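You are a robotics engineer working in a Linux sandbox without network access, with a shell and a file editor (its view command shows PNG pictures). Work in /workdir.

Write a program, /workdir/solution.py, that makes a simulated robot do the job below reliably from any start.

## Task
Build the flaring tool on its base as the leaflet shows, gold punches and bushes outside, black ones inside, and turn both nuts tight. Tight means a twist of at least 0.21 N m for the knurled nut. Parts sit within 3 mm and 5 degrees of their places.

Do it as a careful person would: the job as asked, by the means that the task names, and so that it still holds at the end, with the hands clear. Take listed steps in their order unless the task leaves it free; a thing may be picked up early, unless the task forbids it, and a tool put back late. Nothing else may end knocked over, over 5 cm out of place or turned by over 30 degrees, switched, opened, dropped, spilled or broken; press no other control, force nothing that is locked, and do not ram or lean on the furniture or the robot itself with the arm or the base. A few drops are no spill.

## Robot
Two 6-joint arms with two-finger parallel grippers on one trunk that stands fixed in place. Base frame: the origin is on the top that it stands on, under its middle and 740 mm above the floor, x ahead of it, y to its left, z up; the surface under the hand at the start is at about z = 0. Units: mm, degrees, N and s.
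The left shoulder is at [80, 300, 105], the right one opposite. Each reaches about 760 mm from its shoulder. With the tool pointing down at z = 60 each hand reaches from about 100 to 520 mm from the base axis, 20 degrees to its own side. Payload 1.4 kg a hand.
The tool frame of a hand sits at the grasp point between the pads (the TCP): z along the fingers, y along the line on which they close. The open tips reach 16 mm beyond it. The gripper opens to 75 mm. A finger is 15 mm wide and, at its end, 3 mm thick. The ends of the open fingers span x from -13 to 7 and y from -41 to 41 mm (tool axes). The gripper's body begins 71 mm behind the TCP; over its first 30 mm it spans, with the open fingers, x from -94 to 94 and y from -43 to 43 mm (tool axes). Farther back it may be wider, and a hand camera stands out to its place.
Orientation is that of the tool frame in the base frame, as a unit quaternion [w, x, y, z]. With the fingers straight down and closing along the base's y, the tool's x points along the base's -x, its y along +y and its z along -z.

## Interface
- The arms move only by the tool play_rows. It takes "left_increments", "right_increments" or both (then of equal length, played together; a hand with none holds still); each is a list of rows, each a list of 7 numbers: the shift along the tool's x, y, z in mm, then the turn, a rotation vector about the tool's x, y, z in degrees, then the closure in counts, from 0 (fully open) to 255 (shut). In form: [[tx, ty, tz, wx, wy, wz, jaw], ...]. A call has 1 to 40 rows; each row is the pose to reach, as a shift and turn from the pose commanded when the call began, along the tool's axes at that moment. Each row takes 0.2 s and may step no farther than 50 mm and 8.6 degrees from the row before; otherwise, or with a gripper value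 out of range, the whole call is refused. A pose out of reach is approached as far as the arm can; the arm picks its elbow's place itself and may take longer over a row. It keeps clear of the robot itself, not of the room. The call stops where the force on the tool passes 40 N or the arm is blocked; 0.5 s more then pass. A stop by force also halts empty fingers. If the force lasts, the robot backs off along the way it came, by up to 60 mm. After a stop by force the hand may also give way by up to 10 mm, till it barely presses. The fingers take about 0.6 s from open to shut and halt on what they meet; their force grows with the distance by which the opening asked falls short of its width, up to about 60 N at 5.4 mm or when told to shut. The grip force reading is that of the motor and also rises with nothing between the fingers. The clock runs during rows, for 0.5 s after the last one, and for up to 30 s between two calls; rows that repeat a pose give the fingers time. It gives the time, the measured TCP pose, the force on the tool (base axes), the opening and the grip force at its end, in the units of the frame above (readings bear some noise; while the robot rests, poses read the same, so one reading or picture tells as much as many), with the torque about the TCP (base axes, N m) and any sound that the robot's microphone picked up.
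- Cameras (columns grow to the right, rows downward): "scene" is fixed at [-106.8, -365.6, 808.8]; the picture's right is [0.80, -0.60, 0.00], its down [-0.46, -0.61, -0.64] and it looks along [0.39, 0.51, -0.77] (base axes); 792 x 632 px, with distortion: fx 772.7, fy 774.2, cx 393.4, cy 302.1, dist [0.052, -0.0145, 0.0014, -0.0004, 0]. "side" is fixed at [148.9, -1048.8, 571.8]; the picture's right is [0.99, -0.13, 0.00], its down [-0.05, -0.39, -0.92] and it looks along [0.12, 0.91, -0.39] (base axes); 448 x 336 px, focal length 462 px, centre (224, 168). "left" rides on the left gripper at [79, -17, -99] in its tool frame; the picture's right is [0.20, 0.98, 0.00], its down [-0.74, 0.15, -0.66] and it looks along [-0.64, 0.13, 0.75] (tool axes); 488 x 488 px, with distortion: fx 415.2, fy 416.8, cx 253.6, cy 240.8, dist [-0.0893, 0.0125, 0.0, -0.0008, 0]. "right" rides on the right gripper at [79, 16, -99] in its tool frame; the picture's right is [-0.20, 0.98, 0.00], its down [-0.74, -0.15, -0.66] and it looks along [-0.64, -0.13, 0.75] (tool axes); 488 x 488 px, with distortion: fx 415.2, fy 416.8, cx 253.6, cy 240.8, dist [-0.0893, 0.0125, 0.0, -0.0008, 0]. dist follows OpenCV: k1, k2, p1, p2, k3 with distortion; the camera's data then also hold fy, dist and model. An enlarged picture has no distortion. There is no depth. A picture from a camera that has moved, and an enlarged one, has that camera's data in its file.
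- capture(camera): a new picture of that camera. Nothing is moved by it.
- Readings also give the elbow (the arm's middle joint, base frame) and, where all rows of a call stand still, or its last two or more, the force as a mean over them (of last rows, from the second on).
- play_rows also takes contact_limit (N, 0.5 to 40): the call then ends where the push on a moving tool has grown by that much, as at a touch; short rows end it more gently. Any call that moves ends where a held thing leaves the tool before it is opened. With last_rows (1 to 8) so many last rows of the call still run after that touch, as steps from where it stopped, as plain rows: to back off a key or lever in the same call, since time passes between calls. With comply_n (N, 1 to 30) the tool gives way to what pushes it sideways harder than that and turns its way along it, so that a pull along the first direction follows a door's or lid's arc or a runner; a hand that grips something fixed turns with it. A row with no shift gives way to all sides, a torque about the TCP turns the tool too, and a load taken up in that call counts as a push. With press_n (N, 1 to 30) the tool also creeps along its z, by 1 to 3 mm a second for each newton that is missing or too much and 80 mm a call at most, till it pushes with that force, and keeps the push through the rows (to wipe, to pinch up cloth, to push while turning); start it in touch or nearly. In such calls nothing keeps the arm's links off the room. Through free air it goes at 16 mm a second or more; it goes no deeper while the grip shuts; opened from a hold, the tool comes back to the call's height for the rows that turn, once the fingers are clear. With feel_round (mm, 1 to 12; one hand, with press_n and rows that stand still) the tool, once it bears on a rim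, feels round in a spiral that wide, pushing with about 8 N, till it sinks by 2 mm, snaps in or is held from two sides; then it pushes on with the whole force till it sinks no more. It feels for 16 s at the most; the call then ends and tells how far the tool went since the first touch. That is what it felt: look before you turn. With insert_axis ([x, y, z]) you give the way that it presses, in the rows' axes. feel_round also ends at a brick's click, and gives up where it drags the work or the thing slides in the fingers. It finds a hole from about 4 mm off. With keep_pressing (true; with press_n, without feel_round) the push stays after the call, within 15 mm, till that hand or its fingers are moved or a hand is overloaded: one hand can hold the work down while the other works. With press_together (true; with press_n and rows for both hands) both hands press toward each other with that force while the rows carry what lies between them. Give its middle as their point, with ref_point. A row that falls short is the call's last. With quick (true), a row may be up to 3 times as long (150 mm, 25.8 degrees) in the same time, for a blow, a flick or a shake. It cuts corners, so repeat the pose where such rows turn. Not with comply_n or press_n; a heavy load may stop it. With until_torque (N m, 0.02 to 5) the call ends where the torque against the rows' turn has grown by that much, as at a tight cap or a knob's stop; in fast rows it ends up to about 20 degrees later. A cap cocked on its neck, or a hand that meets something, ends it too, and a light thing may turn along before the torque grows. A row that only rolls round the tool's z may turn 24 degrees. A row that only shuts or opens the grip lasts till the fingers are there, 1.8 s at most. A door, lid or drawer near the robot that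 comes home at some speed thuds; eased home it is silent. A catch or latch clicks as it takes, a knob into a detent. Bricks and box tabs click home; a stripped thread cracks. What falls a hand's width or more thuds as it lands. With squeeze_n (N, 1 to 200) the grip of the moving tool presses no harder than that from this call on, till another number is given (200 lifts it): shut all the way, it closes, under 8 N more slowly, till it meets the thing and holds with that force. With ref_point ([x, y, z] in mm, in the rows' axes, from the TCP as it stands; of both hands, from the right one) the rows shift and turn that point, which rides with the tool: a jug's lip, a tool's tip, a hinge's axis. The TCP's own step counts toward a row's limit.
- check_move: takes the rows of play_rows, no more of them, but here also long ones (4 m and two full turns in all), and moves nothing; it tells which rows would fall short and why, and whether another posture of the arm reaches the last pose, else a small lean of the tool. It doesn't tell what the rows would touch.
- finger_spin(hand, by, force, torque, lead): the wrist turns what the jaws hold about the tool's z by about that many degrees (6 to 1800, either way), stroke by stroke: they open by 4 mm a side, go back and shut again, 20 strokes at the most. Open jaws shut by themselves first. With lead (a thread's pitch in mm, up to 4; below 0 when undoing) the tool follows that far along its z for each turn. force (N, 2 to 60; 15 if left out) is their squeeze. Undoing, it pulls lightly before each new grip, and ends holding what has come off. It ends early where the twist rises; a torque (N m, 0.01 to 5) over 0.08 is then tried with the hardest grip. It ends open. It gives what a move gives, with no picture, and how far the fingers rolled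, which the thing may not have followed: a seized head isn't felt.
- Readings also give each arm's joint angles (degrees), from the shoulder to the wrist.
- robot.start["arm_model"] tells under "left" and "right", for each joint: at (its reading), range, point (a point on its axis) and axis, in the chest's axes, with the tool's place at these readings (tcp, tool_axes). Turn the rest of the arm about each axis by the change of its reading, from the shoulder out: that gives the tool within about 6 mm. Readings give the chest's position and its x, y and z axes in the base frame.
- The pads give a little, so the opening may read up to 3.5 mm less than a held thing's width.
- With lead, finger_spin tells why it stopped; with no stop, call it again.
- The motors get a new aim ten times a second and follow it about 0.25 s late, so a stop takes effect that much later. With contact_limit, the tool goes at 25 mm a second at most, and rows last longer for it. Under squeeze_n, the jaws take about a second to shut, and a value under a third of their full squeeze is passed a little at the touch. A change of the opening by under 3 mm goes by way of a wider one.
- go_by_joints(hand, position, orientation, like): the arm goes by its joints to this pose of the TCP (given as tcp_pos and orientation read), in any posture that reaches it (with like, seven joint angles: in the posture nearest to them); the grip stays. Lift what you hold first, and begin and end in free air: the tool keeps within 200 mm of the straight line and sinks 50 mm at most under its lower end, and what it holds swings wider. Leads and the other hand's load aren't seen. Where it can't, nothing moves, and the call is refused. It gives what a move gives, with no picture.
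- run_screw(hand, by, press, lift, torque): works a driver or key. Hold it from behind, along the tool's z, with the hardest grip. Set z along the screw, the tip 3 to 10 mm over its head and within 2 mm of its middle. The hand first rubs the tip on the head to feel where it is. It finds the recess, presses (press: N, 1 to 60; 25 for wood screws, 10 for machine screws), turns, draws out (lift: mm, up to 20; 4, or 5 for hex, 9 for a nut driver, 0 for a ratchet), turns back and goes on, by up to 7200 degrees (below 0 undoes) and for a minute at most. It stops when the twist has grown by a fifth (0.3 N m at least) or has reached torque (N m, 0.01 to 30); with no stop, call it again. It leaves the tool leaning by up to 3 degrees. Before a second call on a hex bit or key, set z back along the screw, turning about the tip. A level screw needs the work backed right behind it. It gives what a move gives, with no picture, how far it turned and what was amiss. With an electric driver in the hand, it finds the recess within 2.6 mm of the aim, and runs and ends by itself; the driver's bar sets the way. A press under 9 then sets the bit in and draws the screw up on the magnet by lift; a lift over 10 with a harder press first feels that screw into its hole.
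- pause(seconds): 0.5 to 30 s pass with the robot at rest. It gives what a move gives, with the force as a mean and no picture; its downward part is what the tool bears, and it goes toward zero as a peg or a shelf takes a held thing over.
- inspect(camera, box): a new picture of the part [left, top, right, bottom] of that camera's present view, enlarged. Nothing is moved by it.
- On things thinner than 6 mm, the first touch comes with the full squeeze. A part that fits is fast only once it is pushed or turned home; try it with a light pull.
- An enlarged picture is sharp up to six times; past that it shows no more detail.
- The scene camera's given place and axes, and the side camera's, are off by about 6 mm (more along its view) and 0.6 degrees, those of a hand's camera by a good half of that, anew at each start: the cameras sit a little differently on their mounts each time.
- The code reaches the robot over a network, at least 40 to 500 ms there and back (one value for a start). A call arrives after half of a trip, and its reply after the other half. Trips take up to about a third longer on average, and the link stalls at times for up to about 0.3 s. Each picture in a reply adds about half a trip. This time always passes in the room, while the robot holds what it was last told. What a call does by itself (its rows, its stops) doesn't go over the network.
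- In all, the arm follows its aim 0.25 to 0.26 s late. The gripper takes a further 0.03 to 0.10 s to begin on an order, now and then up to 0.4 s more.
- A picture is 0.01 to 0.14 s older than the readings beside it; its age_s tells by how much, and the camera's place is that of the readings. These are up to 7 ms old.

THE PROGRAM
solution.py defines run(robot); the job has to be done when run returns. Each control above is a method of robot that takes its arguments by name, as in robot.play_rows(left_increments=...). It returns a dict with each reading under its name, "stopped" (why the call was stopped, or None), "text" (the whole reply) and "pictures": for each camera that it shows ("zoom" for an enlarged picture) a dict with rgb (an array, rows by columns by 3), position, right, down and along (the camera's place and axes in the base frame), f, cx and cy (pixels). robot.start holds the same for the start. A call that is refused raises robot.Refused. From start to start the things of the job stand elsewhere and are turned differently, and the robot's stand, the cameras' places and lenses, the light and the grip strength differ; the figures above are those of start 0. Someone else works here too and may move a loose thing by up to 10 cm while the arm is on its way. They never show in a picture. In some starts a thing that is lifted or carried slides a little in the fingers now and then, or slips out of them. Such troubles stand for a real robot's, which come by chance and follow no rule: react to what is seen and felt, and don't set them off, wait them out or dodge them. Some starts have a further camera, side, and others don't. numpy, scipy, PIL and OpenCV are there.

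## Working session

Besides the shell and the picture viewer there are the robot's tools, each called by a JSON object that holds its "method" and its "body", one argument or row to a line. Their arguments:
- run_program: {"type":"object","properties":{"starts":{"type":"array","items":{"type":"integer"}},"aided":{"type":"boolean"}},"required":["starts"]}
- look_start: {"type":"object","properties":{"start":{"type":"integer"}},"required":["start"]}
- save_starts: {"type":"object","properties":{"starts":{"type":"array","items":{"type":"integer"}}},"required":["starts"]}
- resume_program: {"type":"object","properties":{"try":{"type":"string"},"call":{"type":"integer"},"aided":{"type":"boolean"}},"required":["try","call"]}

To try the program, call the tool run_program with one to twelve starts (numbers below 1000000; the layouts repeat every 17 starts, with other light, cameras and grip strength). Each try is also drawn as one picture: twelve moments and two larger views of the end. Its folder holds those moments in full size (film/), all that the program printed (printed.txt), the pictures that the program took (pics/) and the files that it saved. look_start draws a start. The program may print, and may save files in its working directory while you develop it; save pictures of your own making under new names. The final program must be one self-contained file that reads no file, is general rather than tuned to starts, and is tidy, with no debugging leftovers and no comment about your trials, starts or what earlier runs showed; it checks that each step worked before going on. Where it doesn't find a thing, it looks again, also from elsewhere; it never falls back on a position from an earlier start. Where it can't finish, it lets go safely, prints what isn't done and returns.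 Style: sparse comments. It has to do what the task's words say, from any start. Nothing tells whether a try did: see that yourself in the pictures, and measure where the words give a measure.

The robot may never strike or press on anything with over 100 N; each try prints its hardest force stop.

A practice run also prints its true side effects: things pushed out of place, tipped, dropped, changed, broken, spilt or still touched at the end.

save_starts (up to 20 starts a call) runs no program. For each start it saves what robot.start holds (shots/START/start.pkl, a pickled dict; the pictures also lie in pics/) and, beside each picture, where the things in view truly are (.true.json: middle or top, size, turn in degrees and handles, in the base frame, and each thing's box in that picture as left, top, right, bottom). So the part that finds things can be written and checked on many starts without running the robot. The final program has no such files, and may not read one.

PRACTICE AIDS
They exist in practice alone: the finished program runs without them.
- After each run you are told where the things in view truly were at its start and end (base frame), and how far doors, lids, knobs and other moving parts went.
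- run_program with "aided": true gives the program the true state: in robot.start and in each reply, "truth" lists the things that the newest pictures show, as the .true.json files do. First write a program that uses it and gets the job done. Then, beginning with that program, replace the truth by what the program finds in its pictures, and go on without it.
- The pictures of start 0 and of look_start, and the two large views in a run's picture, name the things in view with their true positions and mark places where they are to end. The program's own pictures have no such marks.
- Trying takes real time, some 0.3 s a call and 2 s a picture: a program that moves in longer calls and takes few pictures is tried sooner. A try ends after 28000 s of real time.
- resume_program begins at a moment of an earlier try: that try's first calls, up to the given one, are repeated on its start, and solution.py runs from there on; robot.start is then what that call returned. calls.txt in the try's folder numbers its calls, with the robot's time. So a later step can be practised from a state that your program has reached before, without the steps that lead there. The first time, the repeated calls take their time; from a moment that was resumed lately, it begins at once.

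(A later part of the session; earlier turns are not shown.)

```bash
cd /workdir; cat src/d_arm.py src/e_paths.py
```

```text
from c_vision import *


# ---------------------------------------------------------------- the arms

JOINT_LO, JOINT_HI = np.array([-100, -70, 18, -86, -80, -116]), np.array([100, 110, 165, 86.5, 80, 116])
SHOULDER, UPPER_ARM, FOREARM, CRANK, WRIST, TOOL = 20.1, 263.7, 252.1, 13.73, 73.4, (44.0, 0.0, 166.3)
TIP, FULL_OPEN = 16.0, 75.0
TIPS = np.array([0, 0, TIP])
# Sections of a finger: z, least x, thickness.
FINGER = np.array([(16, -5, 2.8), (6, -14.5, 4.8), (-10, -29, 7.6), (-25, -43, 14), (-42, -63, 21),
                   (-51, -93, 26), (-62, -93, 26)])
FINGER_FRONT = 5.5


def finger_spheres():
    rows = []
    for z in (15.6, 12, 6, 0, -8, -16, -25, -34, -42, -51, -60):
        back, thick = (np.interp(-z, -FINGER[:, 0], FINGER[:, k]) for k in (1, 2))
        margin = 0.4 + (15.6 - z) * 0.05
        for x in np.linspace(back, FINGER_FRONT, int((FINGER_FRONT - back) / (4 + margin * 2)) + 2):
            rows += [(x, y, z, margin) for y in np.linspace(margin * 0.8, thick, 2 + int(thick / 13))]
    return np.array(rows)


def body_spheres(side):
    rows = [(x, y, -73, 14) for x in np.linspace(-83, -3, 8) for y in np.linspace(-34, 34, 7)]
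    rows += [(-44, 0, z, 36) for z in (-105, -130)] + [(-44, y, -166, 42) for y in (-15, 15)]
    rows += [(87, -18 * side, -107, 21)] + [(x, -0.2 * x * side, -120, 14) for x in (0, 20, 40, 60, 75)]
    return np.array(rows, float)


FINGER_SPHERES = finger_spheres()
LINK_SPHERES = {1: [(0, 0, z, 52) for z in (60, 130, 200, 264)],
                2: [(-60, 0, z, 50) for z in (30, 90, 150, 200, 245)] + [(0, 0, 0, 52)],
                3: [(0, 0, 30, 42), (-45, 0, 73, 42), (45, 0, 73, 42)]}


class Trouble(Exception):
    """A step that did not work and may be tried again."""


def chain(q):
    """The frames of the links and of the tool, seen from the arm's own base."""
    q = np.moveaxis(np.asarray(q, float), -1, 0)
    crank = np.radians(CRANK)
    L = [turn(2, q[0]) @ shift(x=SHOULDER)]
    L.append(L[0] @ turn(1, q[1]))
    L.append(L[1] @ shift(z=UPPER_ARM) @ turn(1, q[2]))
    L.append(L[2] @ shift(-FOREARM * np.sin(crank), 0, FOREARM * np.cos(crank)) @ turn(1, q[3]))
    L.append(L[3] @ shift(z=WRIST) @ turn(0, q[4]))
    return L + [L[4] @ turn(2, q[5]) @ shift(*TOOL)]


def unchain(T):
    W = T[..., :3, 3] - T[..., :3, :3] @ TOOL
    yaw = heading(W)
    R = turn(2, -yaw) @ T
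    pitch = np.arctan2(R[..., 0, 2], R[..., 2, 2]) % (2 * np.pi)
    r = np.hypot(W[..., 0], W[..., 1]) - SHOULDER - WRIST * np.sin(pitch)
    z = W[..., 2] - WRIST * np.cos(pitch)
    bent = np.arccos(np.clip((r * r + z * z - UPPER_ARM ** 2 - FOREARM ** 2) / (2 * UPPER_ARM * FOREARM), -1, 1))
    q1 = np.degrees(np.arctan2(r, z) - np.arctan2(FOREARM * np.sin(bent), UPPER_ARM + FOREARM * np.cos(bent)))
    q2 = np.degrees(bent) + CRANK
    return np.stack([yaw, q1, q2, np.degrees(pitch) - q1 - q2, -np.degrees(np.arcsin(R[..., 1, 2].clip(-1, 1))),
                     np.degrees(np.arctan2(R[..., 1, 0], R[..., 1, 1]))], -1)


def paced(path, step, degrees):
    """Rows through waypoints in joint space, easing in and out."""
    def between(t):
        return np.stack([np.interp(t, np.arange(len(path)), q) for q in path.T], -1)

    at = np.linspace(0, len(path) - 1, 1 + max(60, 3 * len(path)))
    T = chain(between(at))[-1]
    d = twist(inv(T[:-1]) @ T[1:])
    rows = np.r_[0, np.cumsum(np.maximum(norm(d[:, :3], axis=1) / step, norm(d[:, 3:], axis=1) / degrees) + 1e-9)]
    n = int(rows[-1] + 0.95) + 1
    pace = np.minimum(1, 0.55 * np.minimum(np.arange(1, n + 1), np.arange(n, 0, -1)))
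    return list(between(np.interp(np.cumsum(pace) / pace.sum() * rows[-1], rows, at)))


def jaw_counts(width):
    return int(round(255 * (1 - np.clip(width / FULL_OPEN, 0, 1))))


class Arm:
    """Joint angles and poses are true ones, but for aim and read, which are as the motors count them.

    errors: six joint offsets, four sags, shift and turn of the camera, tilt and shift of the base.
    """

    def __init__(self, robot, name):
        self.robot, self.name, self.side = robot, name, 1 if name == "left" else -1
        self.axis = np.array([60.0, 300.0 * self.side, 105.0])
        self.jaw, self.held, self.grasp, self.load = 0, None, None, None
        self.take(robot.start)
        self.lose_track()
        picture = robot.start["pictures"][name]
        self.lens = np.array([picture["f"], picture["cx"], picture["cy"], len(picture["rgb"])])
        self.given_mount = inv(shift(*self.axis) @ chain(self.read)[-1]) @ camera_pose(picture)
        self.errors = np.zeros(21)
        self.body = body_spheres(self.side)
        self.rest = np.array([42.0 * self.side, -35, 115, 76, 0, 0])

    def take(self, reply):
        self.reply = reply
        R = Rotation.from_quat(np.roll(reply[self.name + "_orientation"], -1)).as_matrix()
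        self.read = unchain(frame(R, reply[self.name + "_tcp_pos"] - self.axis))

    @property
    def width(self):
        return self.reply[self.name + "_width"]

    @property
    def mount(self):
        about_tips = shift(z=TIP) @ from_twist(np.r_[0, 0, 0, self.errors[13:16]]) @ shift(z=-TIP)
        return about_tips @ shift(*self.errors[10:13]) @ self.given_mount

    @property
    def stand(self):
        return from_twist(np.r_[self.axis + self.errors[18:], self.errors[16:18], 0])

    @property
    def q(self):
        return self.read + self.bend(self.read)

    @property
    def pose(self):
        return self.links(self.q)[-1]

    def links(self, q):
        stand = self.stand
        return [stand @ T for T in chain(q)]

    def solve(self, T):
        return unchain(inv(self.stand) @ T)

    def slack(self, q):
        """Degrees left to the nearest joint limit."""
        q = q - self.errors[:6] - np.r_[0, self.errors[6:10], 0] * (0, 8, 4, 0, 0, 0)
        return np.minimum(q - JOINT_LO, JOINT_HI - q).min(-1)

    def gravity(self, q):
        L = chain(q)
        at = [T[..., :3, 3] for T in L]
        masses = [(1.4, (at[1] + at[2]) / 2), (1.0, (at[2] + at[3]) / 2), (0.8, (at[3] + at[4]) / 2),
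                  (0.8, at[4] + 70 * L[5][..., :3, 2])]
        return np.stack([sum(m * (np.cross(p - at[j], -0.00981 * UP) * L[j][..., :3, int(j < 4)]).sum(-1)
                             for m, p in masses[j - 1:]) for j in range(1, 5)], -1)

    def bend(self, q):
        """True less read joint angles: an offset and a sag under the arm's weight."""
        out = np.zeros(np.shape(q)) + self.errors[:6]
        out[..., 1:5] += self.errors[6:10] * self.gravity(q)
        return out

    def as_read(self, q):
        return q - self.bend(q - self.bend(q))

    def hand_spheres(self, width):
        half = FINGER_SPHERES + (0, width / 2, 0, 0)
        return np.concatenate([half, half * (1, -1, 1, 1), self.body])

    def hand_hulls(self, T):
        hulls = [apply(T, grid((-94, 8), (-46, 46), (-68, -85)).T)]
        for sign, (a, b) in itertools.product((-1, 1), zip(FINGER, FINGER[1:])):
            hulls.append(apply(T, [(x, sign * (self.width / 2 + y), z) for z, back, thick in (a, b)
                                   for x in (back, FINGER_FRONT) for y in (0, thick)]))
        return hulls

    def hand_solids(self, T):
        parts = [box((-94, -46, -85), (8, 46, -62))]
        for sign, (a, b) in itertools.product((-1, 1), zip(FINGER, FINGER[1:])):
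            near, far = sorted((sign * self.width / 2, sign * (self.width / 2 + b[2])))
            parts.append(box((b[1], near, b[0]), (FINGER_FRONT, far, a[0])))
        return [s.moved(T) for s in parts]

    def solids(self, margin=0.0):
        L = self.links(self.q)
        at = [T[:3, 3] for T in L]
        knee = apply(L[2], (-60, 0, 0))
        parts = [rod(self.axis * (1, 1, 0), self.axis + 40 * UP, 58), rod(at[1], apply(L[1], (0, 0, 310)), 52),
                 rod(knee - 40 * L[2][:3, 2], at[3] + 35 * L[2][:3, 2], 52),
                 box((-88, -45, -35), (88, 45, 110)).moved(L[3]),
                 box((-96, -66, -170), (10, 66, -20)).moved(L[5]), box((-45, -50, -25), (9, 50, 17)).moved(L[5]),
                 box((0, -34, -130), (104, 34, -90)).moved(L[5])]
        return [Solid(s.T, s.half + margin, s.rounded) for s in parts]

    def gaps(self, q, solids, width, load=None, brush=0.0):
        """Clearance of the arm and its load at each row of joint angles; the fingertips may brush the table."""
        L = self.links(q)
        S = self.hand_spheres(width) if load is None else np.concatenate([self.hand_spheres(width), load])
        P = [apply(L[5], S[:, :3])] + [apply(L[k], np.array(v)[:, :3]) for k, v in LINK_SPHERES.items()]
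        radii = np.concatenate([S[:, 3]] + [np.array(v)[:, 3] for v in LINK_SPHERES.values()])
        gap = clearance(np.concatenate(P, 1), radii, solids, floor=-brush * (radii < 1.7))
        folded = q[:, 2] > 110
        own = apply(inv(L[1][folded]) @ L[5][folded], S[:, :3])
        own[..., 2] -= own[..., 2].clip(-60, UPPER_ARM)
        gap[folded] = np.minimum(gap[folded], (norm(own, axis=2) - S[:, 3]).min(1) - 54)
        return gap

    def play(self, aims, **options):
        """Sends rows; returns why the arm stopped, if it did."""
        for first in range(0, len(aims), 40):
            part = np.array(aims[first:first + 40])
            rows = twist(inv(chain(self.aim)[-1]) @ chain(part)[-1]).round(3).tolist()
            self.take(self.robot.play_rows(**{self.name + "_increments": [r + [self.jaw] for r in rows]}, **options))
            stopped = self.reply["stopped"] or ("out of reach" in self.reply["text"] and "out of reach")
            if stopped:
                self.aim = self.stopped_at(np.concatenate([[self.aim], part]), stopped)
                return stopped
            self.aim = part[-1]
        return None

    def stopped_at(self, aims, why):
        """A stop at a touch leaves the command on the rows' line; any other leaves it near the reading."""
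        q = np.concatenate([np.linspace(a, b, 12) for a, b in zip(aims, aims[1:])])
        miss = norm(apply(chain(q)[-1], TIPS[None])[:, 0] - apply(chain(self.read)[-1], TIPS), axis=1)
        if "contact" in why and miss.min() < 6:
            self.doubt[:3, :3] += 0.5 * np.eye(3)
            return q[miss.argmin()]
        self.lose_track()
        return self.aim

    def lose_track(self):
        self.aim, self.doubt = self.read, np.diag([9.0] * 3 + [0.6] * 3)
        self.doubt_at = chain(self.aim)[-1][:3, 3]

    def resync(self):
        """After a free move: weighs the reading against the pose that is believed to be commanded."""
        A, R = chain(self.aim)[-1], chain(self.read)[-1]
        lever = np.eye(6)
        lever[:3, 3:] = np.radians(np.cross(np.eye(3), A[:3, 3] - self.doubt_at)).T
        about = shift(*A[:3, 3])
        miss = twist(inv(about) @ R @ inv(A) @ about)
        doubt = lever @ self.doubt @ lever.T + np.diag([0.01 + 20 * (norm(miss[:3]) > 8)] * 3 + [0.0005] * 3)
        gain = doubt @ inv(doubt + np.diag([3.0] * 3 + [0.25] * 3))
        self.aim = unchain(about @ from_twist(gain @ miss) @ inv(about) @ A)
        self.doubt, self.doubt_at = doubt - gain @ doubt, A[:3, 3]

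    def follow(self, path, step=44.0, hold=1, degrees=7.6, **options):
        aims = paced(np.concatenate([[self.aim], self.as_read(np.array(path))]), step, degrees)
        return self.play(aims + aims[-1:] * hold, **options)

    def cruise(self, way, solids, hold):
        """Goes from corner to corner of a route, the slower the nearer it passes something."""
        aims = [self.aim]
        for a, b in zip(way, way[1:]):
            speed = np.interp(self.gaps(np.linspace(a, b, 60), solids, self.width, self.load), (2, 11), (0.25, 1))
            aims += paced(np.array([aims[-1], self.as_read(b)]), 44 * speed, 7.6 * speed)
            aims += aims[-1:]
        return self.play(aims[1:] + aims[-1:] * (hold - 1))

    def creep(self, poses, trim, **options):
        """Steps through free air, adding to trim what the joints fall short by."""
        for goal in self.as_read(self.solve(poses)):
            if self.play([goal + trim], **options):
                break
            trim[:] = np.clip(trim + 0.6 * np.clip(goal - self.read, -0.6, 0.6), -1.5, 1.5)

    def line(self, T, start=None):
        start = self.pose if start is None else start
        d = twist(inv(start) @ T)
        n = int(max(norm(d[:3]) / 10, norm(d[3:]) / 4)) + 1
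        return self.solve(np.array([start @ from_twist(d * (k + 1) / n) for k in range(n)]))

    def slide(self, T, step=12.0, **options):
        return self.follow(self.line(T), step, 0, **options)

    def settle(self, T, within=0.5, tries=6):
        """Nudges the fingertips to a pose; the joints stick, so each nudge adds what is still missing."""
        goal = self.as_read(self.solve(T))
        nudge = np.zeros(6)
        for _ in range(tries):
            miss = norm((apply(self.pose, TIPS) - apply(T, TIPS)) * (1, 1, 0.6))
            if miss < within:
                break
            if miss > 8 or abs(goal + nudge - self.aim).max() > 3:
                self.slide(T, 5)
            else:
                nudge = np.clip(nudge + 0.6 * (goal - self.read), -0.8, 0.8)
                self.play([goal + nudge] * 2)

    def set_jaws(self, width, **options):
        self.jaw = jaw_counts(width)
        return self.play([self.aim], **options)

    def look(self, box=None):
        if box is None:
            picture = self.robot.capture(camera=self.name)["pictures"][self.name]
        else:
            picture = self.robot.inspect(camera=self.name, box=[int(v) for v in box])["pictures"]["zoom"]
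        return self.view_of(picture)

    def look_at(self, thing, margin=12.0):
        """A picture that is enlarged as far as the thing allows."""
        camera = self.pose @ self.mount
        P = apply(inv(camera) @ thing.T, thing.shape.hull)
        uv = P[:, :2] / np.maximum(P[:, 2:], 20) * self.lens[0] + self.lens[1:3]
        side = max(np.ptp(uv, axis=0).max() + 2 * margin * self.lens[0] / norm(P.mean(0)), 170)
        if side > 0.75 * self.lens[3]:
            return self.look()
        corner = np.clip((uv.min(0) + uv.max(0) - side) / 2, 0, self.lens[3] - side)
        return self.look(np.r_[corner, corner + side])

    def view_of(self, picture):
        self.read = unchain(shift(*-self.axis) @ camera_pose(picture) @ inv(self.given_mount))
        view = View(picture)
        view.arm, view.read = self, self.read
        self.repose(view)
        view.mask = cv2.dilate(view.paint(self.hand_hulls(view.tool)), np.ones((3, 3)),
                               iterations=int(1 + view.f[0] / 200))
        return view

    def repose(self, view):
        view.tool = self.links(view.read + self.bend(view.read))[-1]
        view.T = view.tool @ self.mount
from d_arm import *


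# ---------------------------------------------------------------- free moves and viewpoints

JOINT_WEIGHT = np.array([1.0, 1.0, 0.8, 0.6, 0.6, 0.5])
# The layer over the table in which parts may lie that have not been seen.
BLANKET = box((30, -900, 0), (900, 900, 42))


def travel(a, b):
    return norm((a - b) * JOINT_WEIGHT, axis=-1)


def path_is_free(arm, way, zones):
    """Far from its two ends a path needs more room than the ends themselves have."""
    q = np.concatenate([np.linspace(a, b, int(travel(a, b) / 1.2) + 2) for a, b in zip(way, way[1:])])
    tcp = arm.links(q)[-1][:, :3, 3]
    growth = 0.12 * norm(tcp[:, None] - tcp[[0, -1]], axis=2) - 0.8
    return all((arm.gaps(q[k::5], solids, arm.width, arm.load) >= np.minimum((ends + growth[k::5]).min(1), 11)).all()
               for k in range(min(5, len(q))) for solids, ends in zones)


def route(arm, start, goal, obstacles):
    zones = [(solids, arm.gaps(np.array([start, goal]), solids, arm.width, arm.load)) for solids in (obstacles, [BLANKET])]

    def raised(q, by):
        T = shift(z=by) @ arm.links(q)[-1]
        up = arm.solve(T)
        if arm.slack(up) < 0:
            up = np.clip(up, JOINT_LO + arm.errors[:6], JOINT_HI + arm.errors[:6] - 2)
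        return up

    def tucked(q):
        return np.array([q[0], -15, 100, 75, q[4], q[5]])

    leave = [[], [raised(start, 35)], [raised(start, 80)], [raised(start, 130)], [raised(start, 60), tucked(start)]]
    enter = [[], [raised(goal, 35)], [raised(goal, 80)], [raised(goal, 130)], [tucked(goal), raised(goal, 60)]]
    ways = [np.array([start] + a + b + [goal]) for a in leave for b in enter]
    ways.sort(key=lambda w: travel(w[1:], w[:-1]).sum())
    for way in ways:
        if path_is_free(arm, way, zones):
            return way
    rng = np.random.default_rng(0)
    for _ in range(150):
        via = [np.clip(q + rng.normal(0, 1, 6) * (12, 12, 12, 12, 20, 30) - (0, 10, 0, 0, 0, 0),
                       JOINT_LO + 6, JOINT_HI - 6) for q in (start, goal)]
        if path_is_free(arm, [start] + via + [goal], zones):
            return [start] + via + [goal]
    raise Trouble("no free path for the %s arm" % arm.name)


def viewpoints(arm, point, distances):
    """Joint angles that show a point above the fingers, and the slant of each line of sight."""
    yaw, pitch, lean, far = grid(np.arange(0, 360, 15), (-30, -15, 0, 15, 30), (-30, -15, 0, 15, 30), distances)
    T = turn(2, yaw) @ DOWN @ turn(1, pitch) @ turn(0, lean)
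    at = arm.mount[:3, 3] + far[:, None] * (arm.mount[:3, :3] @ unit(np.array([0, -0.2, 1])))
    T[:, :3, 3] = point - (T[:, :3, :3] @ at[..., None])[..., 0]
    q = arm.solve(T)
    ok = arm.slack(q) > 2
    eyes = (T[ok] @ arm.mount)[:, :3, 3]
    return q[ok], eyes, angle(eyes - point, UP)


def first_free(arm, q, cost, solids, width, need=9.0, load=None):
    order = np.argsort(cost)
    order = order[np.isfinite(cost[order])]
    for part in np.array_split(order, len(order) // 60 + 1) if len(order) else ():
        free = part[arm.gaps(q[part], solids, width, load) >= need]
        if len(free):
            return free[0]
    return None
```

```bash
cd /workdir; cat src/h_plan.py src/i_bench.py src/j_survey.py
```

```text
from g_find import *


# ---------------------------------------------------------------- choosing holds

def holds(shape, upright=True):
    """Poses that a part may have in the tool frame, and a cost for each."""
    if shape.round:
        most = 70 if upright else 135
        lean, depth, offset, roll = grid(np.arange(-most, most + 1, 5), (3, 7, 11, 13), [0], [0])
    else:
        lean, depth, offset, roll = grid(np.arange(-40, 41, 5), (7, 10.5, 13, 14.5), (-30, -15, 0, 15, 30),
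                                         (-10, -5, 0, 5, 10))
    G = shift(z=depth) @ turn(1, lean) @ turn(0, roll) @ DOWN @ shift(-offset, 0, -shape.grip)
    return G, 0.4 * depth + 4 * np.maximum(depth - 12, 0) + 0.012 * offset ** 2 + 2.5 * abs(roll) + 0.05 * abs(lean)


def twins(shape, T):
    """Poses in which a part looks the same and the jaws could close on it about level."""
    if not shape.round:
        return T @ turn(2, [0, 180])
    if not lies(shape, T):
        return T @ turn(2, np.arange(0, 360, 15))
    out = T @ turn(2, heading(T[2, :2]) + (np.arange(-30, 31, 5) + [[0], [180]]).ravel())
    return np.concatenate([out, out @ shift(z=shape.hi[2]) @ DOWN]) if shape in (DOWEL, SPRING, COLLAR) else out


class Site:
    """The ways in which an arm can come straight down to a part at T, or set it there, with each hold.

    The way down starts rise above T. The jaws may open at any of the heights in drops, or close askew
    by any of the angles in skews, which swings the part into line.
    """

    def __init__(self, arm, shape, G, T, rise, solids, gape, drops=(0,), skews=(0,), screens=()):
        self.arm, self.width, self.stops = arm, min(shape.width + gape, FULL_OPEN), {}
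        self.solids = solids + Thing(shape, T).solids()
        poses = twins(shape, T)
        self.drop, skew, k = grid(drops, skews, range(len(poses)))
        grip = apply(poses[k.astype(int)], [(0, 0, shape.grip)])[:, 0].T
        self.poses = shift(*grip) @ turn(2, skew) @ shift(*-grip) @ poses[k.astype(int)]
        self.tool = self.poses @ inv(G)[:, None]
        self.rises = self.drop + (rise - self.drop) * np.array([0, 0.1, 0.25, 0.45, 0.7, 1])[:, None]
        slack = np.minimum(*[arm.slack(arm.solve(shift(z=z) @ self.tool)) for z in self.rises[[0, -1]]])
        tilt = angle(self.tool[..., :3, 2], -UP)
        roll = abs(90 - angle(self.tool[..., :3, 1], UP)) * shape.round
        eyes = (shift(z=rise) @ self.tool @ arm.mount)[..., :3, 3]
        blind = sum(s.blocks(T[:3, 3] + rise * UP, eyes, -4) for s in screens)
        low = (shift(z=self.drop) @ self.tool)[..., 2, :]
        tips = low[..., 3] + TIP * low[..., 2] - 5 * abs(low[..., 0]) - shape.width / 2 * abs(low[..., 1])
        cost = (40 / np.maximum(slack, 1) + 0.05 * tilt + 0.6 * roll + 0.5 * self.drop + 0.25 * abs(skew) + 8 * blind
                + 0.3 * np.maximum(angle(eyes - T[:3, 3] - rise * UP, UP) - 65, 0) + 4 * np.maximum(0.5 - tips, 0))
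        self.cost = np.where((slack > 1.5) & (tips > -1.5), cost, np.inf)

    def best(self, hold, need=0.6):
        if (hold, need) not in self.stops:
            self.stops[hold, need] = None
            order = np.argsort(self.cost[hold])
            for part in np.split(order[np.isfinite(self.cost[hold, order])], [4, 16]):
                for z in self.rises:
                    if len(part):
                        q = self.arm.solve(shift(z=z[part]) @ self.tool[hold, part])
                        gaps = self.arm.gaps(q, self.solids, self.width, brush=4)
                        part = part[(gaps > need) & (self.arm.slack(q) > 1)]
                if len(part):
                    self.stops[hold, need] = Stop(self, hold, part[0])
                    break
        return self.stops[hold, need]


class Stop:
    def __init__(self, site, hold, k):
        self.arm, self.cost, self.width, self.drop = site.arm, site.cost[hold, k], site.width, site.drop[k]
        self.part, self.tool, self.rise = site.poses[k], site.tool[hold, k], site.rises[-1, k]


def best_pair(sites, hold_cost):
    """The cheapest hold that serves one of these pairs of sites: its cost, and the stop at the first site."""
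    limit, best = np.inf, (np.inf, None)
    for pick, place in sites:
        bound = hold_cost + pick.cost.min(1) + place.cost.min(1)
        for hold in np.argsort(bound):
            if bound[hold] >= limit:
                break
            if pick.best(hold) and place.best(hold):
                cost = hold_cost[hold] + pick.best(hold).cost + place.best(hold).cost
                if cost < best[0]:
                    limit, best = cost - 2, (cost, pick.best(hold))
    return best
from h_plan import *


# ---------------------------------------------------------------- what is known of the table

FIXTURES = ([rod((0, 0, 0), (0, 0, 110), 58), rod((0, 0, 60), (-170, 0, 560), 30)]
            + [box((20, y - 105, 0), (100, y + 105, 5)) for y in (-300, 300)])
FOLDS = [(-33, 120, 70), (-15, 120, 58), (-35, 110, 80), (5, 88, 80), (22, 70, 80), (38, 45, 80)]


class Bench:
    def __init__(self, robot):
        self.robot = robot
        self.arms = [Arm(robot, "left"), Arm(robot, "right")]
        self.scene_pose = camera_pose(robot.start["pictures"]["scene"])
        self.things, self.base, self.board, self.leaflet = [], None, None, None
        self.screens, self.limits = [box((120, -900, 0), (900, 900, 112))], [680, 520, 520]
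        self.white, self.refuted, self.hints = {}, [], []
        self.rng, self.setbacks, self.surveyed = np.random.default_rng(0), 0, False

    def other(self, arm):
        return self.arms[arm is self.arms[0]]

    def room(self, *but):
        far, left, right = self.limits
        walls = [box((far, -2000, 0), (2000, 2000, 900)), box((-900, left, 0), (2000, 2000, 900)),
                 box((-900, -2000, 0), (2000, -right - 60, 150))]
        return (FIXTURES + walls + self.screens
                + solids_of(t for t in self.things if t not in but and t.on not in self.arms))

    def obstacles(self, arm):
        return self.room() + self.other(arm).solids(30)

    def airspace(self, arm):
        return self.obstacles(arm) + [BLANKET]

    def group(self, thing):
        return [thing] + [t for t in self.things if t.on is thing]

    def loose(self, shape=None):
        return [t for t in self.things if t.shape in ([shape] if shape else PINS + PLATES) and t.on in (None, self.board)]

    def relocate(self, thing, T):
        move = T @ inv(thing.T)
        for t in self.group(thing):
            t.T = move @ t.T

    def go(self, arm, q, hold=1):
        stopped = arm.cruise(route(arm, arm.q, q, self.obstacles(arm)), self.obstacles(arm), hold)
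        if stopped:
            raise Trouble("the %s arm was stopped: %s" % (arm.name, stopped))
        if arm.held is None:
            arm.resync()

    def park(self, arm):
        if travel(arm.q, arm.rest) > 6:
            self.go(arm, arm.rest)

    def unveil(self, P):
        """Folds both arms so that they hide few of these points from the scene camera."""
        for arm in self.arms:
            read, ranked, solids = arm.read, [], self.room() + self.other(arm).solids(40)
            for yaw, fold in itertools.product(range(-75, 91, 15), FOLDS):
                arm.read = np.array([yaw * arm.side, *fold, 0, 0.0])
                if arm.gaps(arm.read[None], solids, FULL_OPEN)[0] > 10:
                    veiled = hidden(P, self.scene_pose[:3, 3], arm.solids(10)).sum()
                    ranked.append((veiled + 0.03 * travel(arm.read, arm.rest), list(arm.read)))
            arm.read = read
            if ranked and travel(arm.q, min(ranked)[1]) > 6:
                self.go(arm, np.array(min(ranked)[1]))

    def on_table(self, P):
        """Which points are where a part could be."""
        far, left, right = np.array(self.limits) - 15
        ok = (P[..., 0] < far) & (P[..., 1] < left) & (P[..., 1] > -right)
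        for s in FIXTURES:
            ok &= s.distance(P * (1, 1, 0)) > 5
        if self.leaflet:
            x, y, _ = np.moveaxis(apply(LEAFLET_SLANT @ inv(self.leaflet.T), P), -1, 0)
            ok &= (x < 10) | (abs(y) > 220)
        return ok

    def scene_view(self, box=None):
        if box is None:
            picture = self.robot.capture(camera="scene")["pictures"]["scene"]
        else:
            picture = self.robot.inspect(camera="scene", box=[int(v) for v in box])["pictures"]["zoom"]
        view = View(picture, self.scene_pose)
        bodies = [Solid(s.T, s.half + 8, s.rounded) for s in FIXTURES] + self.arms[0].solids(10) + self.arms[1].solids(10)
        view.paint([s.corners() for s in bodies], view.mask)
        return self.tinted(view, "scene", box is None)

    def hand_view(self, arm):
        view = arm.look()
        view.paint([s.corners() for s in FIXTURES + self.other(arm).solids() + arm.solids()[:1]], view.mask)
        return self.tinted(view, arm.name, True)

    def tinted(self, view, camera, whole):
        """Notes the table's colour in this camera."""
        if whole:
            uv = np.int32(grid(np.arange(4, view.size[0], 6), np.arange(4, view.size[1], 6)).T)
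            x, y, _ = view.ground(uv).T
            bare = (view.mask | view.cover(self.things))[uv[:, 1], uv[:, 0]] == 0
            uv = uv[bare & (x > 60) & (x < self.limits[0] - 100) & (y < self.limits[1]) & (-y < self.limits[2] - 100)]
            if len(uv) > 200:
                self.white[camera] = np.median(view.rgb[uv[:, 1], uv[:, 0]], 0)
        view.white = self.white.get(camera, np.median(view.rgb, (0, 1)))
        return view

    def widen(self, view):
        """Moves the walls out as far as bare table is seen."""
        out, table = np.arange(500, 860, 10), colour_map(view, "table")
        for k, across in enumerate((np.arange(-500, 500, 20), np.arange(100, 700, 15), np.arange(100, 700, 15))):
            a, b = np.meshgrid(out * (1, 1, -1)[k], across, indexing="ij")
            seen = sample(view, table, np.stack([a, b, 0 * a] if k == 0 else [b, a, 0 * a], -1)).sum(1) > 6
            self.limits[k] = int(max([self.limits[k], *(out[seen] - 15)]))

    def look_from(self, arm, point, distances, prefer=lambda sight: 0):
        """Takes an arm to where its camera has a clear view of a point; gives the line of sight, or None."""
        q, eyes, slant = viewpoints(arm, point, distances)
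        cost = (2 * np.maximum(slant - 35, 0) + 0.15 * travel(q, arm.q) + prefer(unit(eyes - point))
                + 0.1 * norm(eyes - point, axis=1))
        cost += 100 * np.any([s.blocks(point, eyes) for s in self.room() if s.distance(point) > 8], 0)
        self.park(self.other(arm))
        k = first_free(arm, q, cost, self.airspace(arm), FULL_OPEN)
        if k is not None:
            arm.jaw = 0
            self.go(arm, q[k], hold=3)
            return unit(eyes[k] - point)

    def nearer(self, point):
        return self.arms[int(point[1] < 0)]
from i_bench import *


# ---------------------------------------------------------------- the first look round

def calibrate(bench):
    """Each arm looks at the base and the board from several sides."""
    calibration = Calibration(bench.arms)
    marks = {thing: calibration.landmark(thing.T) for thing in (bench.base, bench.board)}
    for arm in bench.arms:
        visited, good = [], 0
        bench.park(bench.other(arm))
        while good < 7 and len(visited) < 12:
            for target in [bench.board] * (arm.side > 0 and len(visited) % 3 != 2) + [bench.base]:
                point = target.T[:3, 3] + 30 * UP
                q, eyes, slant = viewpoints(arm, point, (280, 340, 420))
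                cost = 3 * np.maximum(slant - 45, 0) + 0.15 * travel(q, arm.q) + 0.1 * norm(eyes - point, axis=1)
                cost -= np.min([travel(q, v) for v in visited], 0) if visited else 0
                k = first_free(arm, q, cost, bench.airspace(arm), FULL_OPEN)
                if k is not None:
                    break
            else:
                raise Trouble("the %s arm finds no place to look from" % arm.name)
            bench.go(arm, q[k], hold=3)
            if not visited:
                calibration.set_mount(arm, fit_fingertips(arm.look((110, 100, 400, 390))))
            visited.append(q[k])
            view, used = bench.hand_view(arm), False
            for thing in sorted(marks, key=lambda t: t is not target):
                arm.repose(view)
                if thing is target or view.shows(view.project(thing.centre[None]))[0]:
                    group = bench.group(thing)
                    search, spin = (55, 6) if good + used == 0 else (25, 3) if good < 4 else (10, 0)
                    fit = Fit(view, group, (15, 15, 15, 3, 3, 3), bench.room(*group), reach=6 if good < 3 else 4,
                              search=search, tries=spins(view.eye - thing.centre, spin), keep=2)
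                    if fit.support > 0.5 and fit.count > 150:
                        calibration.add(view, marks[thing], fit)
                        calibration.solve()
                        used = True
                        for t, mark in marks.items():
                            bench.relocate(t, calibration.pose(mark))
            good += used
        if good < 3:
            raise Trouble("the %s camera does not see the base" % arm.name)


WANTED = {PUNCH_PLATE: 1, BACKING_PLATE: 1, DIE_PLATE: 1, RACK: 1, DOWEL: 2, COLLAR: 2, SPRING: 2, NUT: 2,
          **{shape: 2 for shape in [*BUSH.values(), *PUNCH.values()]}}


def missing(bench):
    return [shape for shape, count in WANTED.items() if sum(t.shape is shape for t in bench.things) < count]


def table_cells(bench):
    x, y = grid(*(np.arange(lo + 60, hi - 30, 22) for lo, hi in TABLE))
    P = np.stack([x, y, 0 * x], 1)
    P[:, 2] = floor_under(P, [t.solids()[0] for t in bench.things if not t.shape.round and t.shape is not LEAFLET]) + 6
    return P


def sees(bench, view, P):
    return view.shows(view.project(P), 12) & ~hidden(P, view.eye, solids_of(bench.things))


def tiles(bench, view, P):
    """Enlarged parts of the scene picture that cover these points."""
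    uv, size = view.project(P), view.size / 3.2
    left = np.ones(len(uv), bool)
    while left.any():
        corners = np.clip(uv[left][::3] - size / 2, 0, view.size - size)
        holds = ((uv > corners[:, None] + 14 * (corners[:, None] > 0))
                 & (uv < corners[:, None] + size - 14 * (corners[:, None] + size < view.size - 1))).all(2)
        k = (holds & left).sum(1).argmax()
        if not (holds[k] & left).any():
            return
        left &= ~holds[k]
        yield bench.scene_view(np.r_[corners[k], corners[k] + size])


def overview(bench):
    """The scene camera's picture with the arms left out, and enlarged parts of it."""
    P, whole, close = table_cells(bench), None, []
    for _ in range(5):
        bench.unveil(P[bench.on_table(P)])
        view = bench.scene_view()
        seen = sees(bench, view, P)
        whole = view.filled(whole) if whole else view
        bench.widen(whole)
        seen &= bench.on_table(P)
        close += tiles(bench, view, P[seen])
        uv = view.project(P)
        P = P[~seen & ((uv > 12) & (uv < view.size - 13)).all(1) & ~hidden(P, view.eye, solids_of(bench.things) + FIXTURES)]
        if bench.on_table(P).sum() < 15 or seen.sum() < 10:
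            break
    return whole, close


def lookouts(bench, whole, close):
    """Wide views of the table, each with the closer views that go with it: the scene camera's, then the hands'."""
    yield whole, close
    P = table_cells(bench)
    P = P[bench.on_table(P)]
    unseen = ~np.any([sees(bench, view, P) for view in close], 0)
    for _ in range(2):
        while unseen.any():
            busy = np.min([norm(P[unseen] - t.centre, axis=1) for t in bench.things if t.shape is not LEAFLET], 0)
            crowd = (norm(P[unseen][:, None] - P[unseen], axis=2) < 110) @ (1 / (40 + busy) ** 2)
            point = bench.hints.pop(0) if bench.hints else P[unseen][crowd.argmax()]
            unseen &= norm(P - point, axis=1) > 35
            arm = bench.nearer(point)
            if bench.look_from(arm, point, (230, 280, 330)) is not None:
                view = bench.hand_view(arm)
                unseen &= ~(sees(bench, view, P) & (norm(P - view.eye, axis=1) < 380))
                yield view, [view]
        unseen[:] = True


def look_over(bench, thing, spin=6):
    """Places a plate, the base or the parts block by views from two sides; tells whether it is there."""
    loose, group, sights = thing.shape in PLATES, bench.group(thing), []
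    freedom = np.array([1, 1, 1, 1, 1, 1] if loose else [1, 1, 0.05, 0.01, 0.01, 1])
    C, arm = np.diag(np.square(freedom * (8 + spin, 8 + spin, 6, 5, 5, spin))), bench.nearer(thing.centre)
    for search in (24 + spin, 8):
        for arm in (arm, bench.other(arm)):
            sight = bench.look_from(arm, thing.centre, (240, 290, 340), lambda s: 30 * abs(s @ thing.T[:3, 0]) + sum(
                2 * np.maximum(45 - angle(s, earlier), 0) for earlier in sights))
            if sight is not None:
                break
        else:
            break
        view, others = bench.hand_view(arm), bench.room(*group)
        fit = Fit(view, group, C, others, reach=5, search=search, tries=spins(UP, spin * (not sights), 2))
        if fit.support < 0.48 or (loose and not looks_right(view, fit, others, 0.57)):
            break
        bench.relocate(thing, fit.T if loose else flat(*fit.T[:2, 3], 0, heading(fit.T[:2, 0])))
        C = fit.covariance + np.diag(np.square(freedom * ([1.6] * 3 + [0.5] * 3)))
        sights.append(sight)
    return bool(sights)


def forget(bench, thing):
    bench.things.remove(thing)
    bench.refuted.append(thing)
    bench.hints.append(thing.centre)


def search(bench, whole, close):
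    """Looks round until every part is found."""
    for wide, close in lookouts(bench, whole, close):
        bench.widen(wide)
        for shape in (s for s in missing(bench) if not s.round):
            worth, thing = find_slab(wide, shape, bench.things)
            if worth > 0.55 and bench.on_table(thing.centre):
                bench.things.append(thing)
                if shape in PLATES and not look_over(bench, thing):
                    bench.things.remove(thing)
        shapes = [s for s in missing(bench) if s.round]
        found = [f for view in close for f in find_pins(copy.copy(view), shapes, bench.things)] if shapes else []
        for worth, thing in sorted(found, key=lambda f: -f[0]):
            known = bench.things + bench.refuted * (wide.arm is None)
            fresh = all(norm(thing.centre - t.centre) > 9 for t in known if t.shape.round)
            if fresh and thing.shape in missing(bench) and bench.on_table(thing.centre):
                if worth > (0.92 if wide.arm else 1.05):
                    bench.things.append(thing)
                elif not wide.arm and all(norm(thing.centre - point) > 30 for point in bench.hints):
                    bench.hints.append(thing.centre)
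        log('  missing', [s.name for s in missing(bench)], bench.limits)
        if missing(bench) in ([], [RACK]):
            break
    bench.hints = []


def survey(bench):
    bench.things, found = [], {}
    whole, close = overview(bench)
    for shape in (BOARD, BASE, LEAFLET):
        worth, thing = find_slab(whole, shape, bench.things)
        if worth > 0.55:
            found[shape] = thing
            bench.things += [thing] + (stocked(thing) if shape is BOARD else [])
    if BASE not in found or BOARD not in found:
        raise Trouble("cannot find the base and the parts block")
    bench.base, bench.board, bench.leaflet = found[BASE], found[BOARD], found.get(LEAFLET)
    for thing in (bench.base, bench.board):
        at = whole.ground(whole.project(thing.centre), thing.centre[2] - thing.T[2, 3])
        bench.relocate(thing, flat(*at[:2], 0, heading(thing.T[:2, 0])))
    bench.screens = [] if bench.leaflet else [box((540, -350, 0), (900, 450, 260))]
    calibrate(bench)
    now = [t for t in bench.things if t.shape is not LEAFLET]
    fit = Fit(whole, now, (10, 10, 10, 0.8, 0.8, 0.8), reach=4, search=30, tries=spins(UP, 1.5))
    bench.scene_pose = inv(fit.move) @ bench.scene_pose
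    for view in [whole] + close:
        view.T = bench.scene_pose
    if bench.leaflet:
        bench.leaflet.T = inv(fit.move) @ bench.leaflet.T
        bench.screens = [box((85, -213, 0), (160, 213, 140)).moved(bench.leaflet.T @ inv(LEAFLET_SLANT)),
                         box((0, -215, -5), (303, 215, 4)).moved(bench.leaflet.T)]
    bench.surveyed = True
    search(bench, whole, close)
```

```bash
cd /workdir; cat src/k_moves.py src/m_main.py
```

```text
from j_survey import *


# ---------------------------------------------------------------- planning the moves

class Seat:
    """A part's place on the base. At each gate (a height of its underside) it meets something that it must pass."""

    def __init__(self, shape, x, z, gates, drops=(0,)):
        self.shape, self.T, self.gates, self.drops = shape, shift(x, 0, z), np.array(gates) - z, drops
        self.thing, self.tight = None, False


def assembly_steps():
    def pair(shape, x, *rest):
        return [Seat(shape, s * x, *rest) for s in (-1, 1)]

    def four(shapes, *rest):
        return pair(shapes["black"], INNER, *rest) + pair(shapes["gold"], OUTER, *rest)

    posts = (POST_TOP, 99)
    return [pair(DOWEL, PIN, 6, [22]), [Seat(DIE_PLATE, 0, 22, [46], (0, 4, 8))], four(BUSH, 23, [36], (0, 3, 6)),
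            pair(COLLAR, POST, 22, posts, (0, 8, 20)), pair(SPRING, POST, 32, posts, (0, 10)),
            [Seat(PUNCH_PLATE, 0, 70, posts)], four(PUNCH, 54, [84, 72], (0, 3, 6, 10)),
            [Seat(BACKING_PLATE, 0, 94, posts)], pair(NUT, POST, NUT_START, [POST_TOP])]


NUT_START, NUT_END = 111, 102
PICK_RISE, HOVER, DEAR = 50, 10, 60


def pick_site(bench, arm, thing, G, T):
    room, centre = bench.room(thing), Thing(thing.shape, T).centre
    on_base = bench.base.solids()[0].distance(T[:3, 3] * (1, 1, 0)) < 1
    return Site(arm, thing.shape, G, T, max(PICK_RISE, on_base * (POST_TOP + HOVER - T[2, 3])), room, 12,
                skews=(0, -10, 10, -20, 20) if lies(thing.shape, T) else (0,),
                screens=[s for s in room if s.distance(centre) < 70])


def seat_site(bench, arm, thing, G, seat):
    return Site(arm, seat.shape, G, bench.base.T @ seat.T, seat.gates[0] + HOVER, bench.room(thing), 8, seat.drops,
                screens=bench.base.solids()[1:])


def spot_site(bench, arm, thing, G, T, drops=(0,)):
    return Site(arm, thing.shape, G, T, PICK_RISE, bench.room(thing), 12, drops)


def holds_for(bench, thing):
    """After a setback the costs are shaken, so that another hold gets its turn."""
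    G, cost = holds(thing.shape, thing.T[2, 2] > 0.94)
    return G, cost + bench.rng.uniform(0, 5 * min(bench.setbacks, 4), len(cost))


def plan_direct(bench, thing, seat):
    G, cost = holds_for(bench, thing)
    return best_pair([(pick_site(bench, arm, thing, G, thing.T), seat_site(bench, arm, thing, G, seat))
                      for arm in bench.arms], cost)


def stable_tilts(thing):
    """How a part can be put on the table, the way nearest to its present one first."""
    tilts = [tilt for tilt in resting_tilts(thing.shape) if tilt < 180][:2] if thing.shape.round else [0]
    return tilts if thing.T[2, 2] > 0.94 else tilts[::-1]


def free_spots(bench, thing, tilt, arms, avoid=()):
    """Poses for a part on bare table within reach of these arms, the handiest first."""
    shape = thing.shape
    stances = turn(2, np.arange(0, 360 if tilt else 1 if shape.round else 180, 30)) @ turn(1, tilt)
    stances = shift(z=-apply(stances, shape.hull)[..., 2].min(1)) @ stances @ shift(z=-shape.grip)
    x, y = grid(np.arange(130, 520, 25), np.arange(-450, 451, 25))
    T = (shift(x, y)[:, None] @ stances).reshape(-1, 4, 4) @ shift(z=shape.grip)
    P = apply(T, shape.spheres[::3, :3])
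    gap = clearance(P, shape.spheres[::3, 3], bench.room(thing) + list(avoid), 70, -np.inf)
    cost = 70 - gap + bench.rng.uniform(0, 25, len(T))
    for arm in arms:
        cost += 0.3 * np.maximum(abs(norm(P.mean(1)[:, :2] - arm.axis[:2], axis=1) - 340) - 40, 0)
    order = np.argsort(cost)
    return T[order[((gap > 22) & bench.on_table(P).all(1))[order]]]


def plan_aside(bench, thing, seat=None, avoid=()):
    """A move to bare table; with a seat, to a place from which the part can then be fitted. Gives cost, stop, place."""
    G, cost = holds_for(bench, thing)
    firsts, found = {}, [(np.inf, None, None)]
    for arm in bench.arms:
        site = pick_site(bench, arm, thing, G, thing.T)
        usable = [hold for hold in np.argsort(cost + site.cost.min(1))[:150] if site.best(hold)][:60]
        if usable:
            firsts[arm] = G[usable], cost[usable], pick_site(bench, arm, thing, G[usable], thing.T)
    H, next_cost = holds(thing.shape)
    seats = {arm: seat_site(bench, arm, thing, H, seat) for arm in bench.arms} if seat else {}
    seats = {arm: site for arm, site in seats.items() if np.isfinite(site.cost).any()}
    tries = [zip(itertools.repeat((a, b)), free_spots(bench, thing, stable_tilts(thing)[0], {a, b}, avoid)[:40])
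             for a in firsts for b in (seats if seat else [a])]
    for count, ((a, b), T) in enumerate(t for turn_of_all in zip(*tries) for t in turn_of_all):
        G, cost, site = firsts[a]
        first, stop = best_pair([(site, spot_site(bench, a, thing, G, T))], cost)
        if stop:
            second = best_pair([(pick_site(bench, b, thing, H, T), seats[b])], next_cost)[0] if seat else 0
            found.append((first + second, stop, T))
        if count > 8 and min(f[0] for f in found) < 45 + 2 * count:
            break
    return min(found, key=lambda f: f[0])


def plan_step(bench, seats):
    """The next move towards filling one of these seats: the part, the stop where it is picked and its goal."""
    jobs = [(thing, seat) for seat in seats for thing in bench.loose(seat.shape)]
    direct = []
    for thing, seat in jobs:
        direct.append((*plan_direct(bench, thing, seat), thing, seat))
        if direct[-1][0] < 25:
            break
    cost, stop, thing, goal = min(direct, key=lambda d: d[0])
    if cost < DEAR or (stop and thing.staged):
        return thing, stop, goal
    for part, seat in sorted(dict(jobs).items(), key=lambda job: job[0].staged):
        both, first, T = plan_aside(bench, part, seat)
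        if both < cost + 25:
            return part, first, T
    if stop:
        return thing, stop, goal
    crowd = sorted(((min(norm(t.centre - part.centre) for part, _ in jobs) - t.shape.hi[0], t) for t in bench.loose()),
                   key=lambda c: c[0] + 40 * c[1].staged)
    for gap, thing in crowd[:6]:
        _, stop, T = plan_aside(bench, thing, avoid=solids_of(part for part, _ in jobs))
        if stop:
            return thing, stop, T
    raise Trouble("no arm can take the %s" % seats[0].shape.name)


def awkwardness(bench, T):
    """How badly a base at T suits the arms: one must turn each nut, and the one by the parts block does most."""
    def strain(r, most):
        return np.maximum(r - most, 0) + np.maximum(200 - r, 0)

    posts = apply(T, [(-POST, 0, 0), (POST, 0, 0)])[..., :2]
    main = bench.nearer(bench.board.centre)
    near, far = (norm(posts - arm.axis[:2], axis=-1) for arm in (main, bench.other(main)))
    return ((2 * np.minimum(strain(near, 320), strain(far, 320)) + 0.4 * strain(near, 400)).sum(-1)
            + 0.4 * np.maximum(far.mean(-1) - 440, 0))


def plan_drag(bench):
    """A pull on a post that brings the base nearer: the stop, the base's poses on the way and what is in the way."""
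    base, trail = bench.base, 122
    end, bearing, length = grid((0, 180), np.arange(-110, 111, 10), np.arange(30, 331, 20))
    s = length[:, None] * np.linspace(0, 1, 10)
    swing = bearing[:, None] - 2 * np.degrees(np.arctan(np.tan(np.radians(bearing[:, None] / 2)) * np.exp(-s / trail)))
    hitch = (base.T @ turn(2, end) @ shift(POST))[:, None]
    pulled = hitch @ turn(2, bearing[:, None]) @ shift(s) @ turn(2, -bearing[:, None])
    ways = np.concatenate([pulled @ turn(2, share * swing) for share in (0.6, 1)], 1) @ inv(hitch) @ base.T
    gain = awkwardness(bench, base.T) - awkwardness(bench, ways[:, [9, -1]]).mean(1) - 0.04 * length
    rim = BASE.spheres[(abs(BASE.spheres[:, :2]) > BASE.hi[:2] - 4).any(1)][::2]

    def gaps(T, solids):
        return clearance(apply(T, rim[:, :3]), rim[:, 3], solids, 50, -np.inf)

    loose = [t for t in bench.loose() if t.T[2, 3] < 20]
    fixed = bench.room(*bench.group(base), *loose)
    options = []
    for k in np.flatnonzero(gain > 15):
        room = gaps(ways[k], fixed)
        if room.min() > min(10, room[0] - 0.5):
            blockers = [t for t in loose if gaps(ways[k], t.solids()).min() < min(20, gaps(base.T[None], t.solids())[0] - 0.5)]
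            options.append((gain[k] - 0.6 * (50 - room[-1]) - 15 * len(blockers), k, blockers))
    G, cost = holds(GUIDE)
    G, cost = G[1::4], cost[1::4]
    for worth, k, blockers in sorted(options, key=lambda o: -o[0])[:40]:
        around = bench.room(*bench.group(base), *blockers)
        pulls = pulled[k] @ inv(hitch[k])
        sites = [Site(arm, GUIDE, G, hitch[k, 0], 75, around + base.solids(), 16) for arm in bench.arms]
        for site in sites:
            for pull in (pulls[5], pulls[-1], shift(z=75) @ pulls[-1]):
                site.cost += 15 / np.maximum(site.arm.slack(site.arm.solve(pull @ site.tool)), 1e-3)
        for total, site, hold in sorted(((cost[h] + site.cost[h].min(), site, h) for site in sites for h in range(len(G))),
                                        key=lambda c: c[0]):
            stop = total < DEAR and site.best(hold)
            if worth > 0 and stop and stop.cost < DEAR and all(
                    stop.arm.gaps(stop.arm.solve(shift(z=np.arange(0, 76, 25)) @ pulls[j % 10] @ stop.tool),
                                  around + Thing(BASE, ways[k, j]).solids(), stop.width).min() > 2 for j in (3, 6, 9, 16, 19)):
                return stop, pulls[-1], ways[k], blockers
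    return None


NUT_HOLD = shift(z=11) @ DOWN @ shift(z=-NUT.grip)


def plan_strokes(bench, centre):
    """The arm that can turn a nut farthest in one stroke, where the stroke begins and how long it is."""
    yaws, options = np.arange(720, 0, -5), []
    for arm in bench.arms:
        low, high, above = (arm.slack(arm.solve(shift(*centre[:2], z) @ turn(2, yaws) @ inv(NUT_HOLD)))
                            for z in (NUT_END, NUT_START, NUT_START + 18))
        fine = np.minimum(low, high) > 1.2
        options += [(5 * np.cumprod(fine[k + 1:]).sum(), yaws[k], arm) for k in np.flatnonzero(fine & (above > 1.2))]
    span, yaw, arm = max(options, key=lambda o: o[0], default=(0, 0, None))
    return arm, yaw, span
from l_skills import *


# ---------------------------------------------------------------- the job

def withdraw(bench, arm):
    """Lifts a hand clear and leaves it empty."""
    arm.play([arm.aim] * 3)
    if arm.held and arm.width < 2:
        arm.held.T = arm.pose @ arm.grasp
        bench.things.remove(arm.held)
        bench.hints.append(arm.held.centre * (1, 1, 0))
        arm.held = arm.load = None
    if not arm.held and arm.jaw == 255:
        arm.set_jaws(arm.width + 12, squeeze_n=200)
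    ups = shift(z=np.arange(0, 120, 8)) @ arm.pose
    ups = ups[:max(1, np.cumprod(arm.slack(arm.solve(ups)) > 0).sum())]
    clear = arm.gaps(arm.solve(ups), bench.airspace(arm), arm.width, arm.load) > 8
    if not clear[0]:
        arm.slide(ups[clear.argmax() if clear.any() else -1], 8)
    if arm.held:
        see_held(bench, arm)
        lay_down(bench, arm)


def find_again(bench, view, thing):
    """Checks where the base or the parts block is, and follows it if it has been moved."""
    group = bench.group(thing)
    for search, spin in ((6, 0), (130, 45)):
        fit = Fit(view, group, (search, search, 1, 0.1, 0.1, 1 + spin), bench.room(*group), reach=4, search=search,
                  tries=spins(UP, spin, 3))
        if fit.support > 0.55:
            if norm(fit.x) > 4:
                bench.relocate(thing, flat(*fit.T[:2, 3], 0, heading(fit.T[:2, 0])))
                look_over(bench, thing)
            return
    look_over(bench, thing, 30)


def recover(bench, seats):
    """Empties the hands and finds out anew where everything is."""
    for arm in bench.arms:
        withdraw(bench, arm)
    if bench.surveyed:
        views = overview(bench)
        for thing in (bench.base, bench.board):
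            find_again(bench, views[0], thing)
        for seat in seats:
            if not seat.thing and seat.shape in missing(bench):
                thing = Thing(seat.shape, bench.base.T @ seat.T, bench.base)
                height = see_seated(bench, bench.nearer(thing.centre), thing, False)
                if height is not None and abs(height) < 2:
                    seat.thing = thing
                    bench.things.append(thing)
        if missing(bench) not in ([], [RACK]):
            search(bench, *views)


def carry(bench, thing, stop, goal):
    log('==', thing.shape.name, stop.arm.name, thing.centre, 'seat' if isinstance(goal, Seat) else goal[:3, 3], round(stop.cost), twist(inv(stop.tool) @ stop.part @ shift(z=thing.shape.grip) @ DOWN))
    pick(bench, thing, stop)
    if isinstance(goal, Seat):
        fit_in(bench, stop.arm, goal)
    else:
        lay_down(bench, stop.arm, [goal])


def check_plate(bench, thing):
    if thing.shape in PLATES and not look_over(bench, thing):
        forget(bench, thing)
        raise Trouble("the %s is not where it was" % thing.shape.name)


def bring_near(bench):
    """Slides the base to where the arms can work on it, after clearing its way."""
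    for _ in range(10):
        plan = awkwardness(bench, bench.base.T) > 45 and plan_drag(bench)
        if not plan:
            return
        stop, pull, ways, blockers = plan
        checkpoint(bench)
        if blockers:
            check_plate(bench, blockers[0])
            _, stop, T = plan_aside(bench, blockers[0], avoid=[Thing(BASE, way).solids()[0] for way in ways[::3]])
            if not stop:
                raise Trouble("the %s is in the way of the base" % blockers[0].shape.name)
            carry(bench, blockers[0], stop, T)
        else:
            log('== drag', stop.arm.name, pull[:2, 3], twist(bench.base.T), twist(ways[9]), twist(ways[-1]))
            drag(bench, stop, pull, ways[10:])
            log('   now', twist(bench.base.T))


def fill(bench, seats):
    for _ in range(5 * len(seats)):
        empty = [seat for seat in seats if not seat.thing]
        if not empty:
            return
        parts = [thing for seat in empty for thing in bench.loose(seat.shape)]
        if not parts:
            raise Trouble("cannot find the %s" % empty[0].shape.name)
        checkpoint(bench)
        check_plate(bench, parts[0])
        carry(bench, *plan_step(bench, empty))
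    if not all(seat.thing for seat in seats):
        raise Trouble("the %s does not get to its place" % seats[0].shape.name)


def persist(bench, job, seats=()):
    """Does a job; after a setback it takes stock and tries again."""
    for bench.setbacks in range(10):
        try:
            if bench.setbacks:
                recover(bench, seats)
            return job()
        except (Trouble, bench.robot.Refused) as trouble:
            print("Setback:", trouble)
            log('SETBACK', trouble)
    raise Trouble("too many setbacks")


def leave(bench):
    """Empties the hands and folds the arms away from the tool."""
    actions = [functools.partial(action, arm) for arm in bench.arms for action in (functools.partial(withdraw, bench), bench.park)]
    if bench.base:
        actions.append(lambda: bench.unveil(apply(bench.base.T, BASE.hull)))
    for action in actions:
        try:
            action()
        except (Trouble, bench.robot.Refused) as trouble:
            print("While leaving:", trouble)


def run(robot):
    bench, steps = Bench(robot), assembly_steps()
    bench.steps = steps; bench = resumed(bench); steps = bench.steps
    nuts = steps[-1]

    def finish():
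        fill(bench, nuts)
        tighten(bench, nuts)

    try:
        persist(bench, lambda: bench.surveyed or survey(bench))
        persist(bench, lambda: bring_near(bench))
        for seats in steps[:-1]:
            persist(bench, lambda: fill(bench, seats), seats)
        persist(bench, finish, nuts)
        print("Done: the tool is built and both nuts are tight.")
    except Trouble as trouble:
        undone = [seat.shape.name for seats in steps for seat in seats if not seat.thing]
        print("Not done (%s). Not fitted: %s. Nuts not tight: %d."
              % (trouble, ", ".join(undone) or "none", sum(not seat.tight for seat in nuts)))
    finally:
        leave(bench)
```

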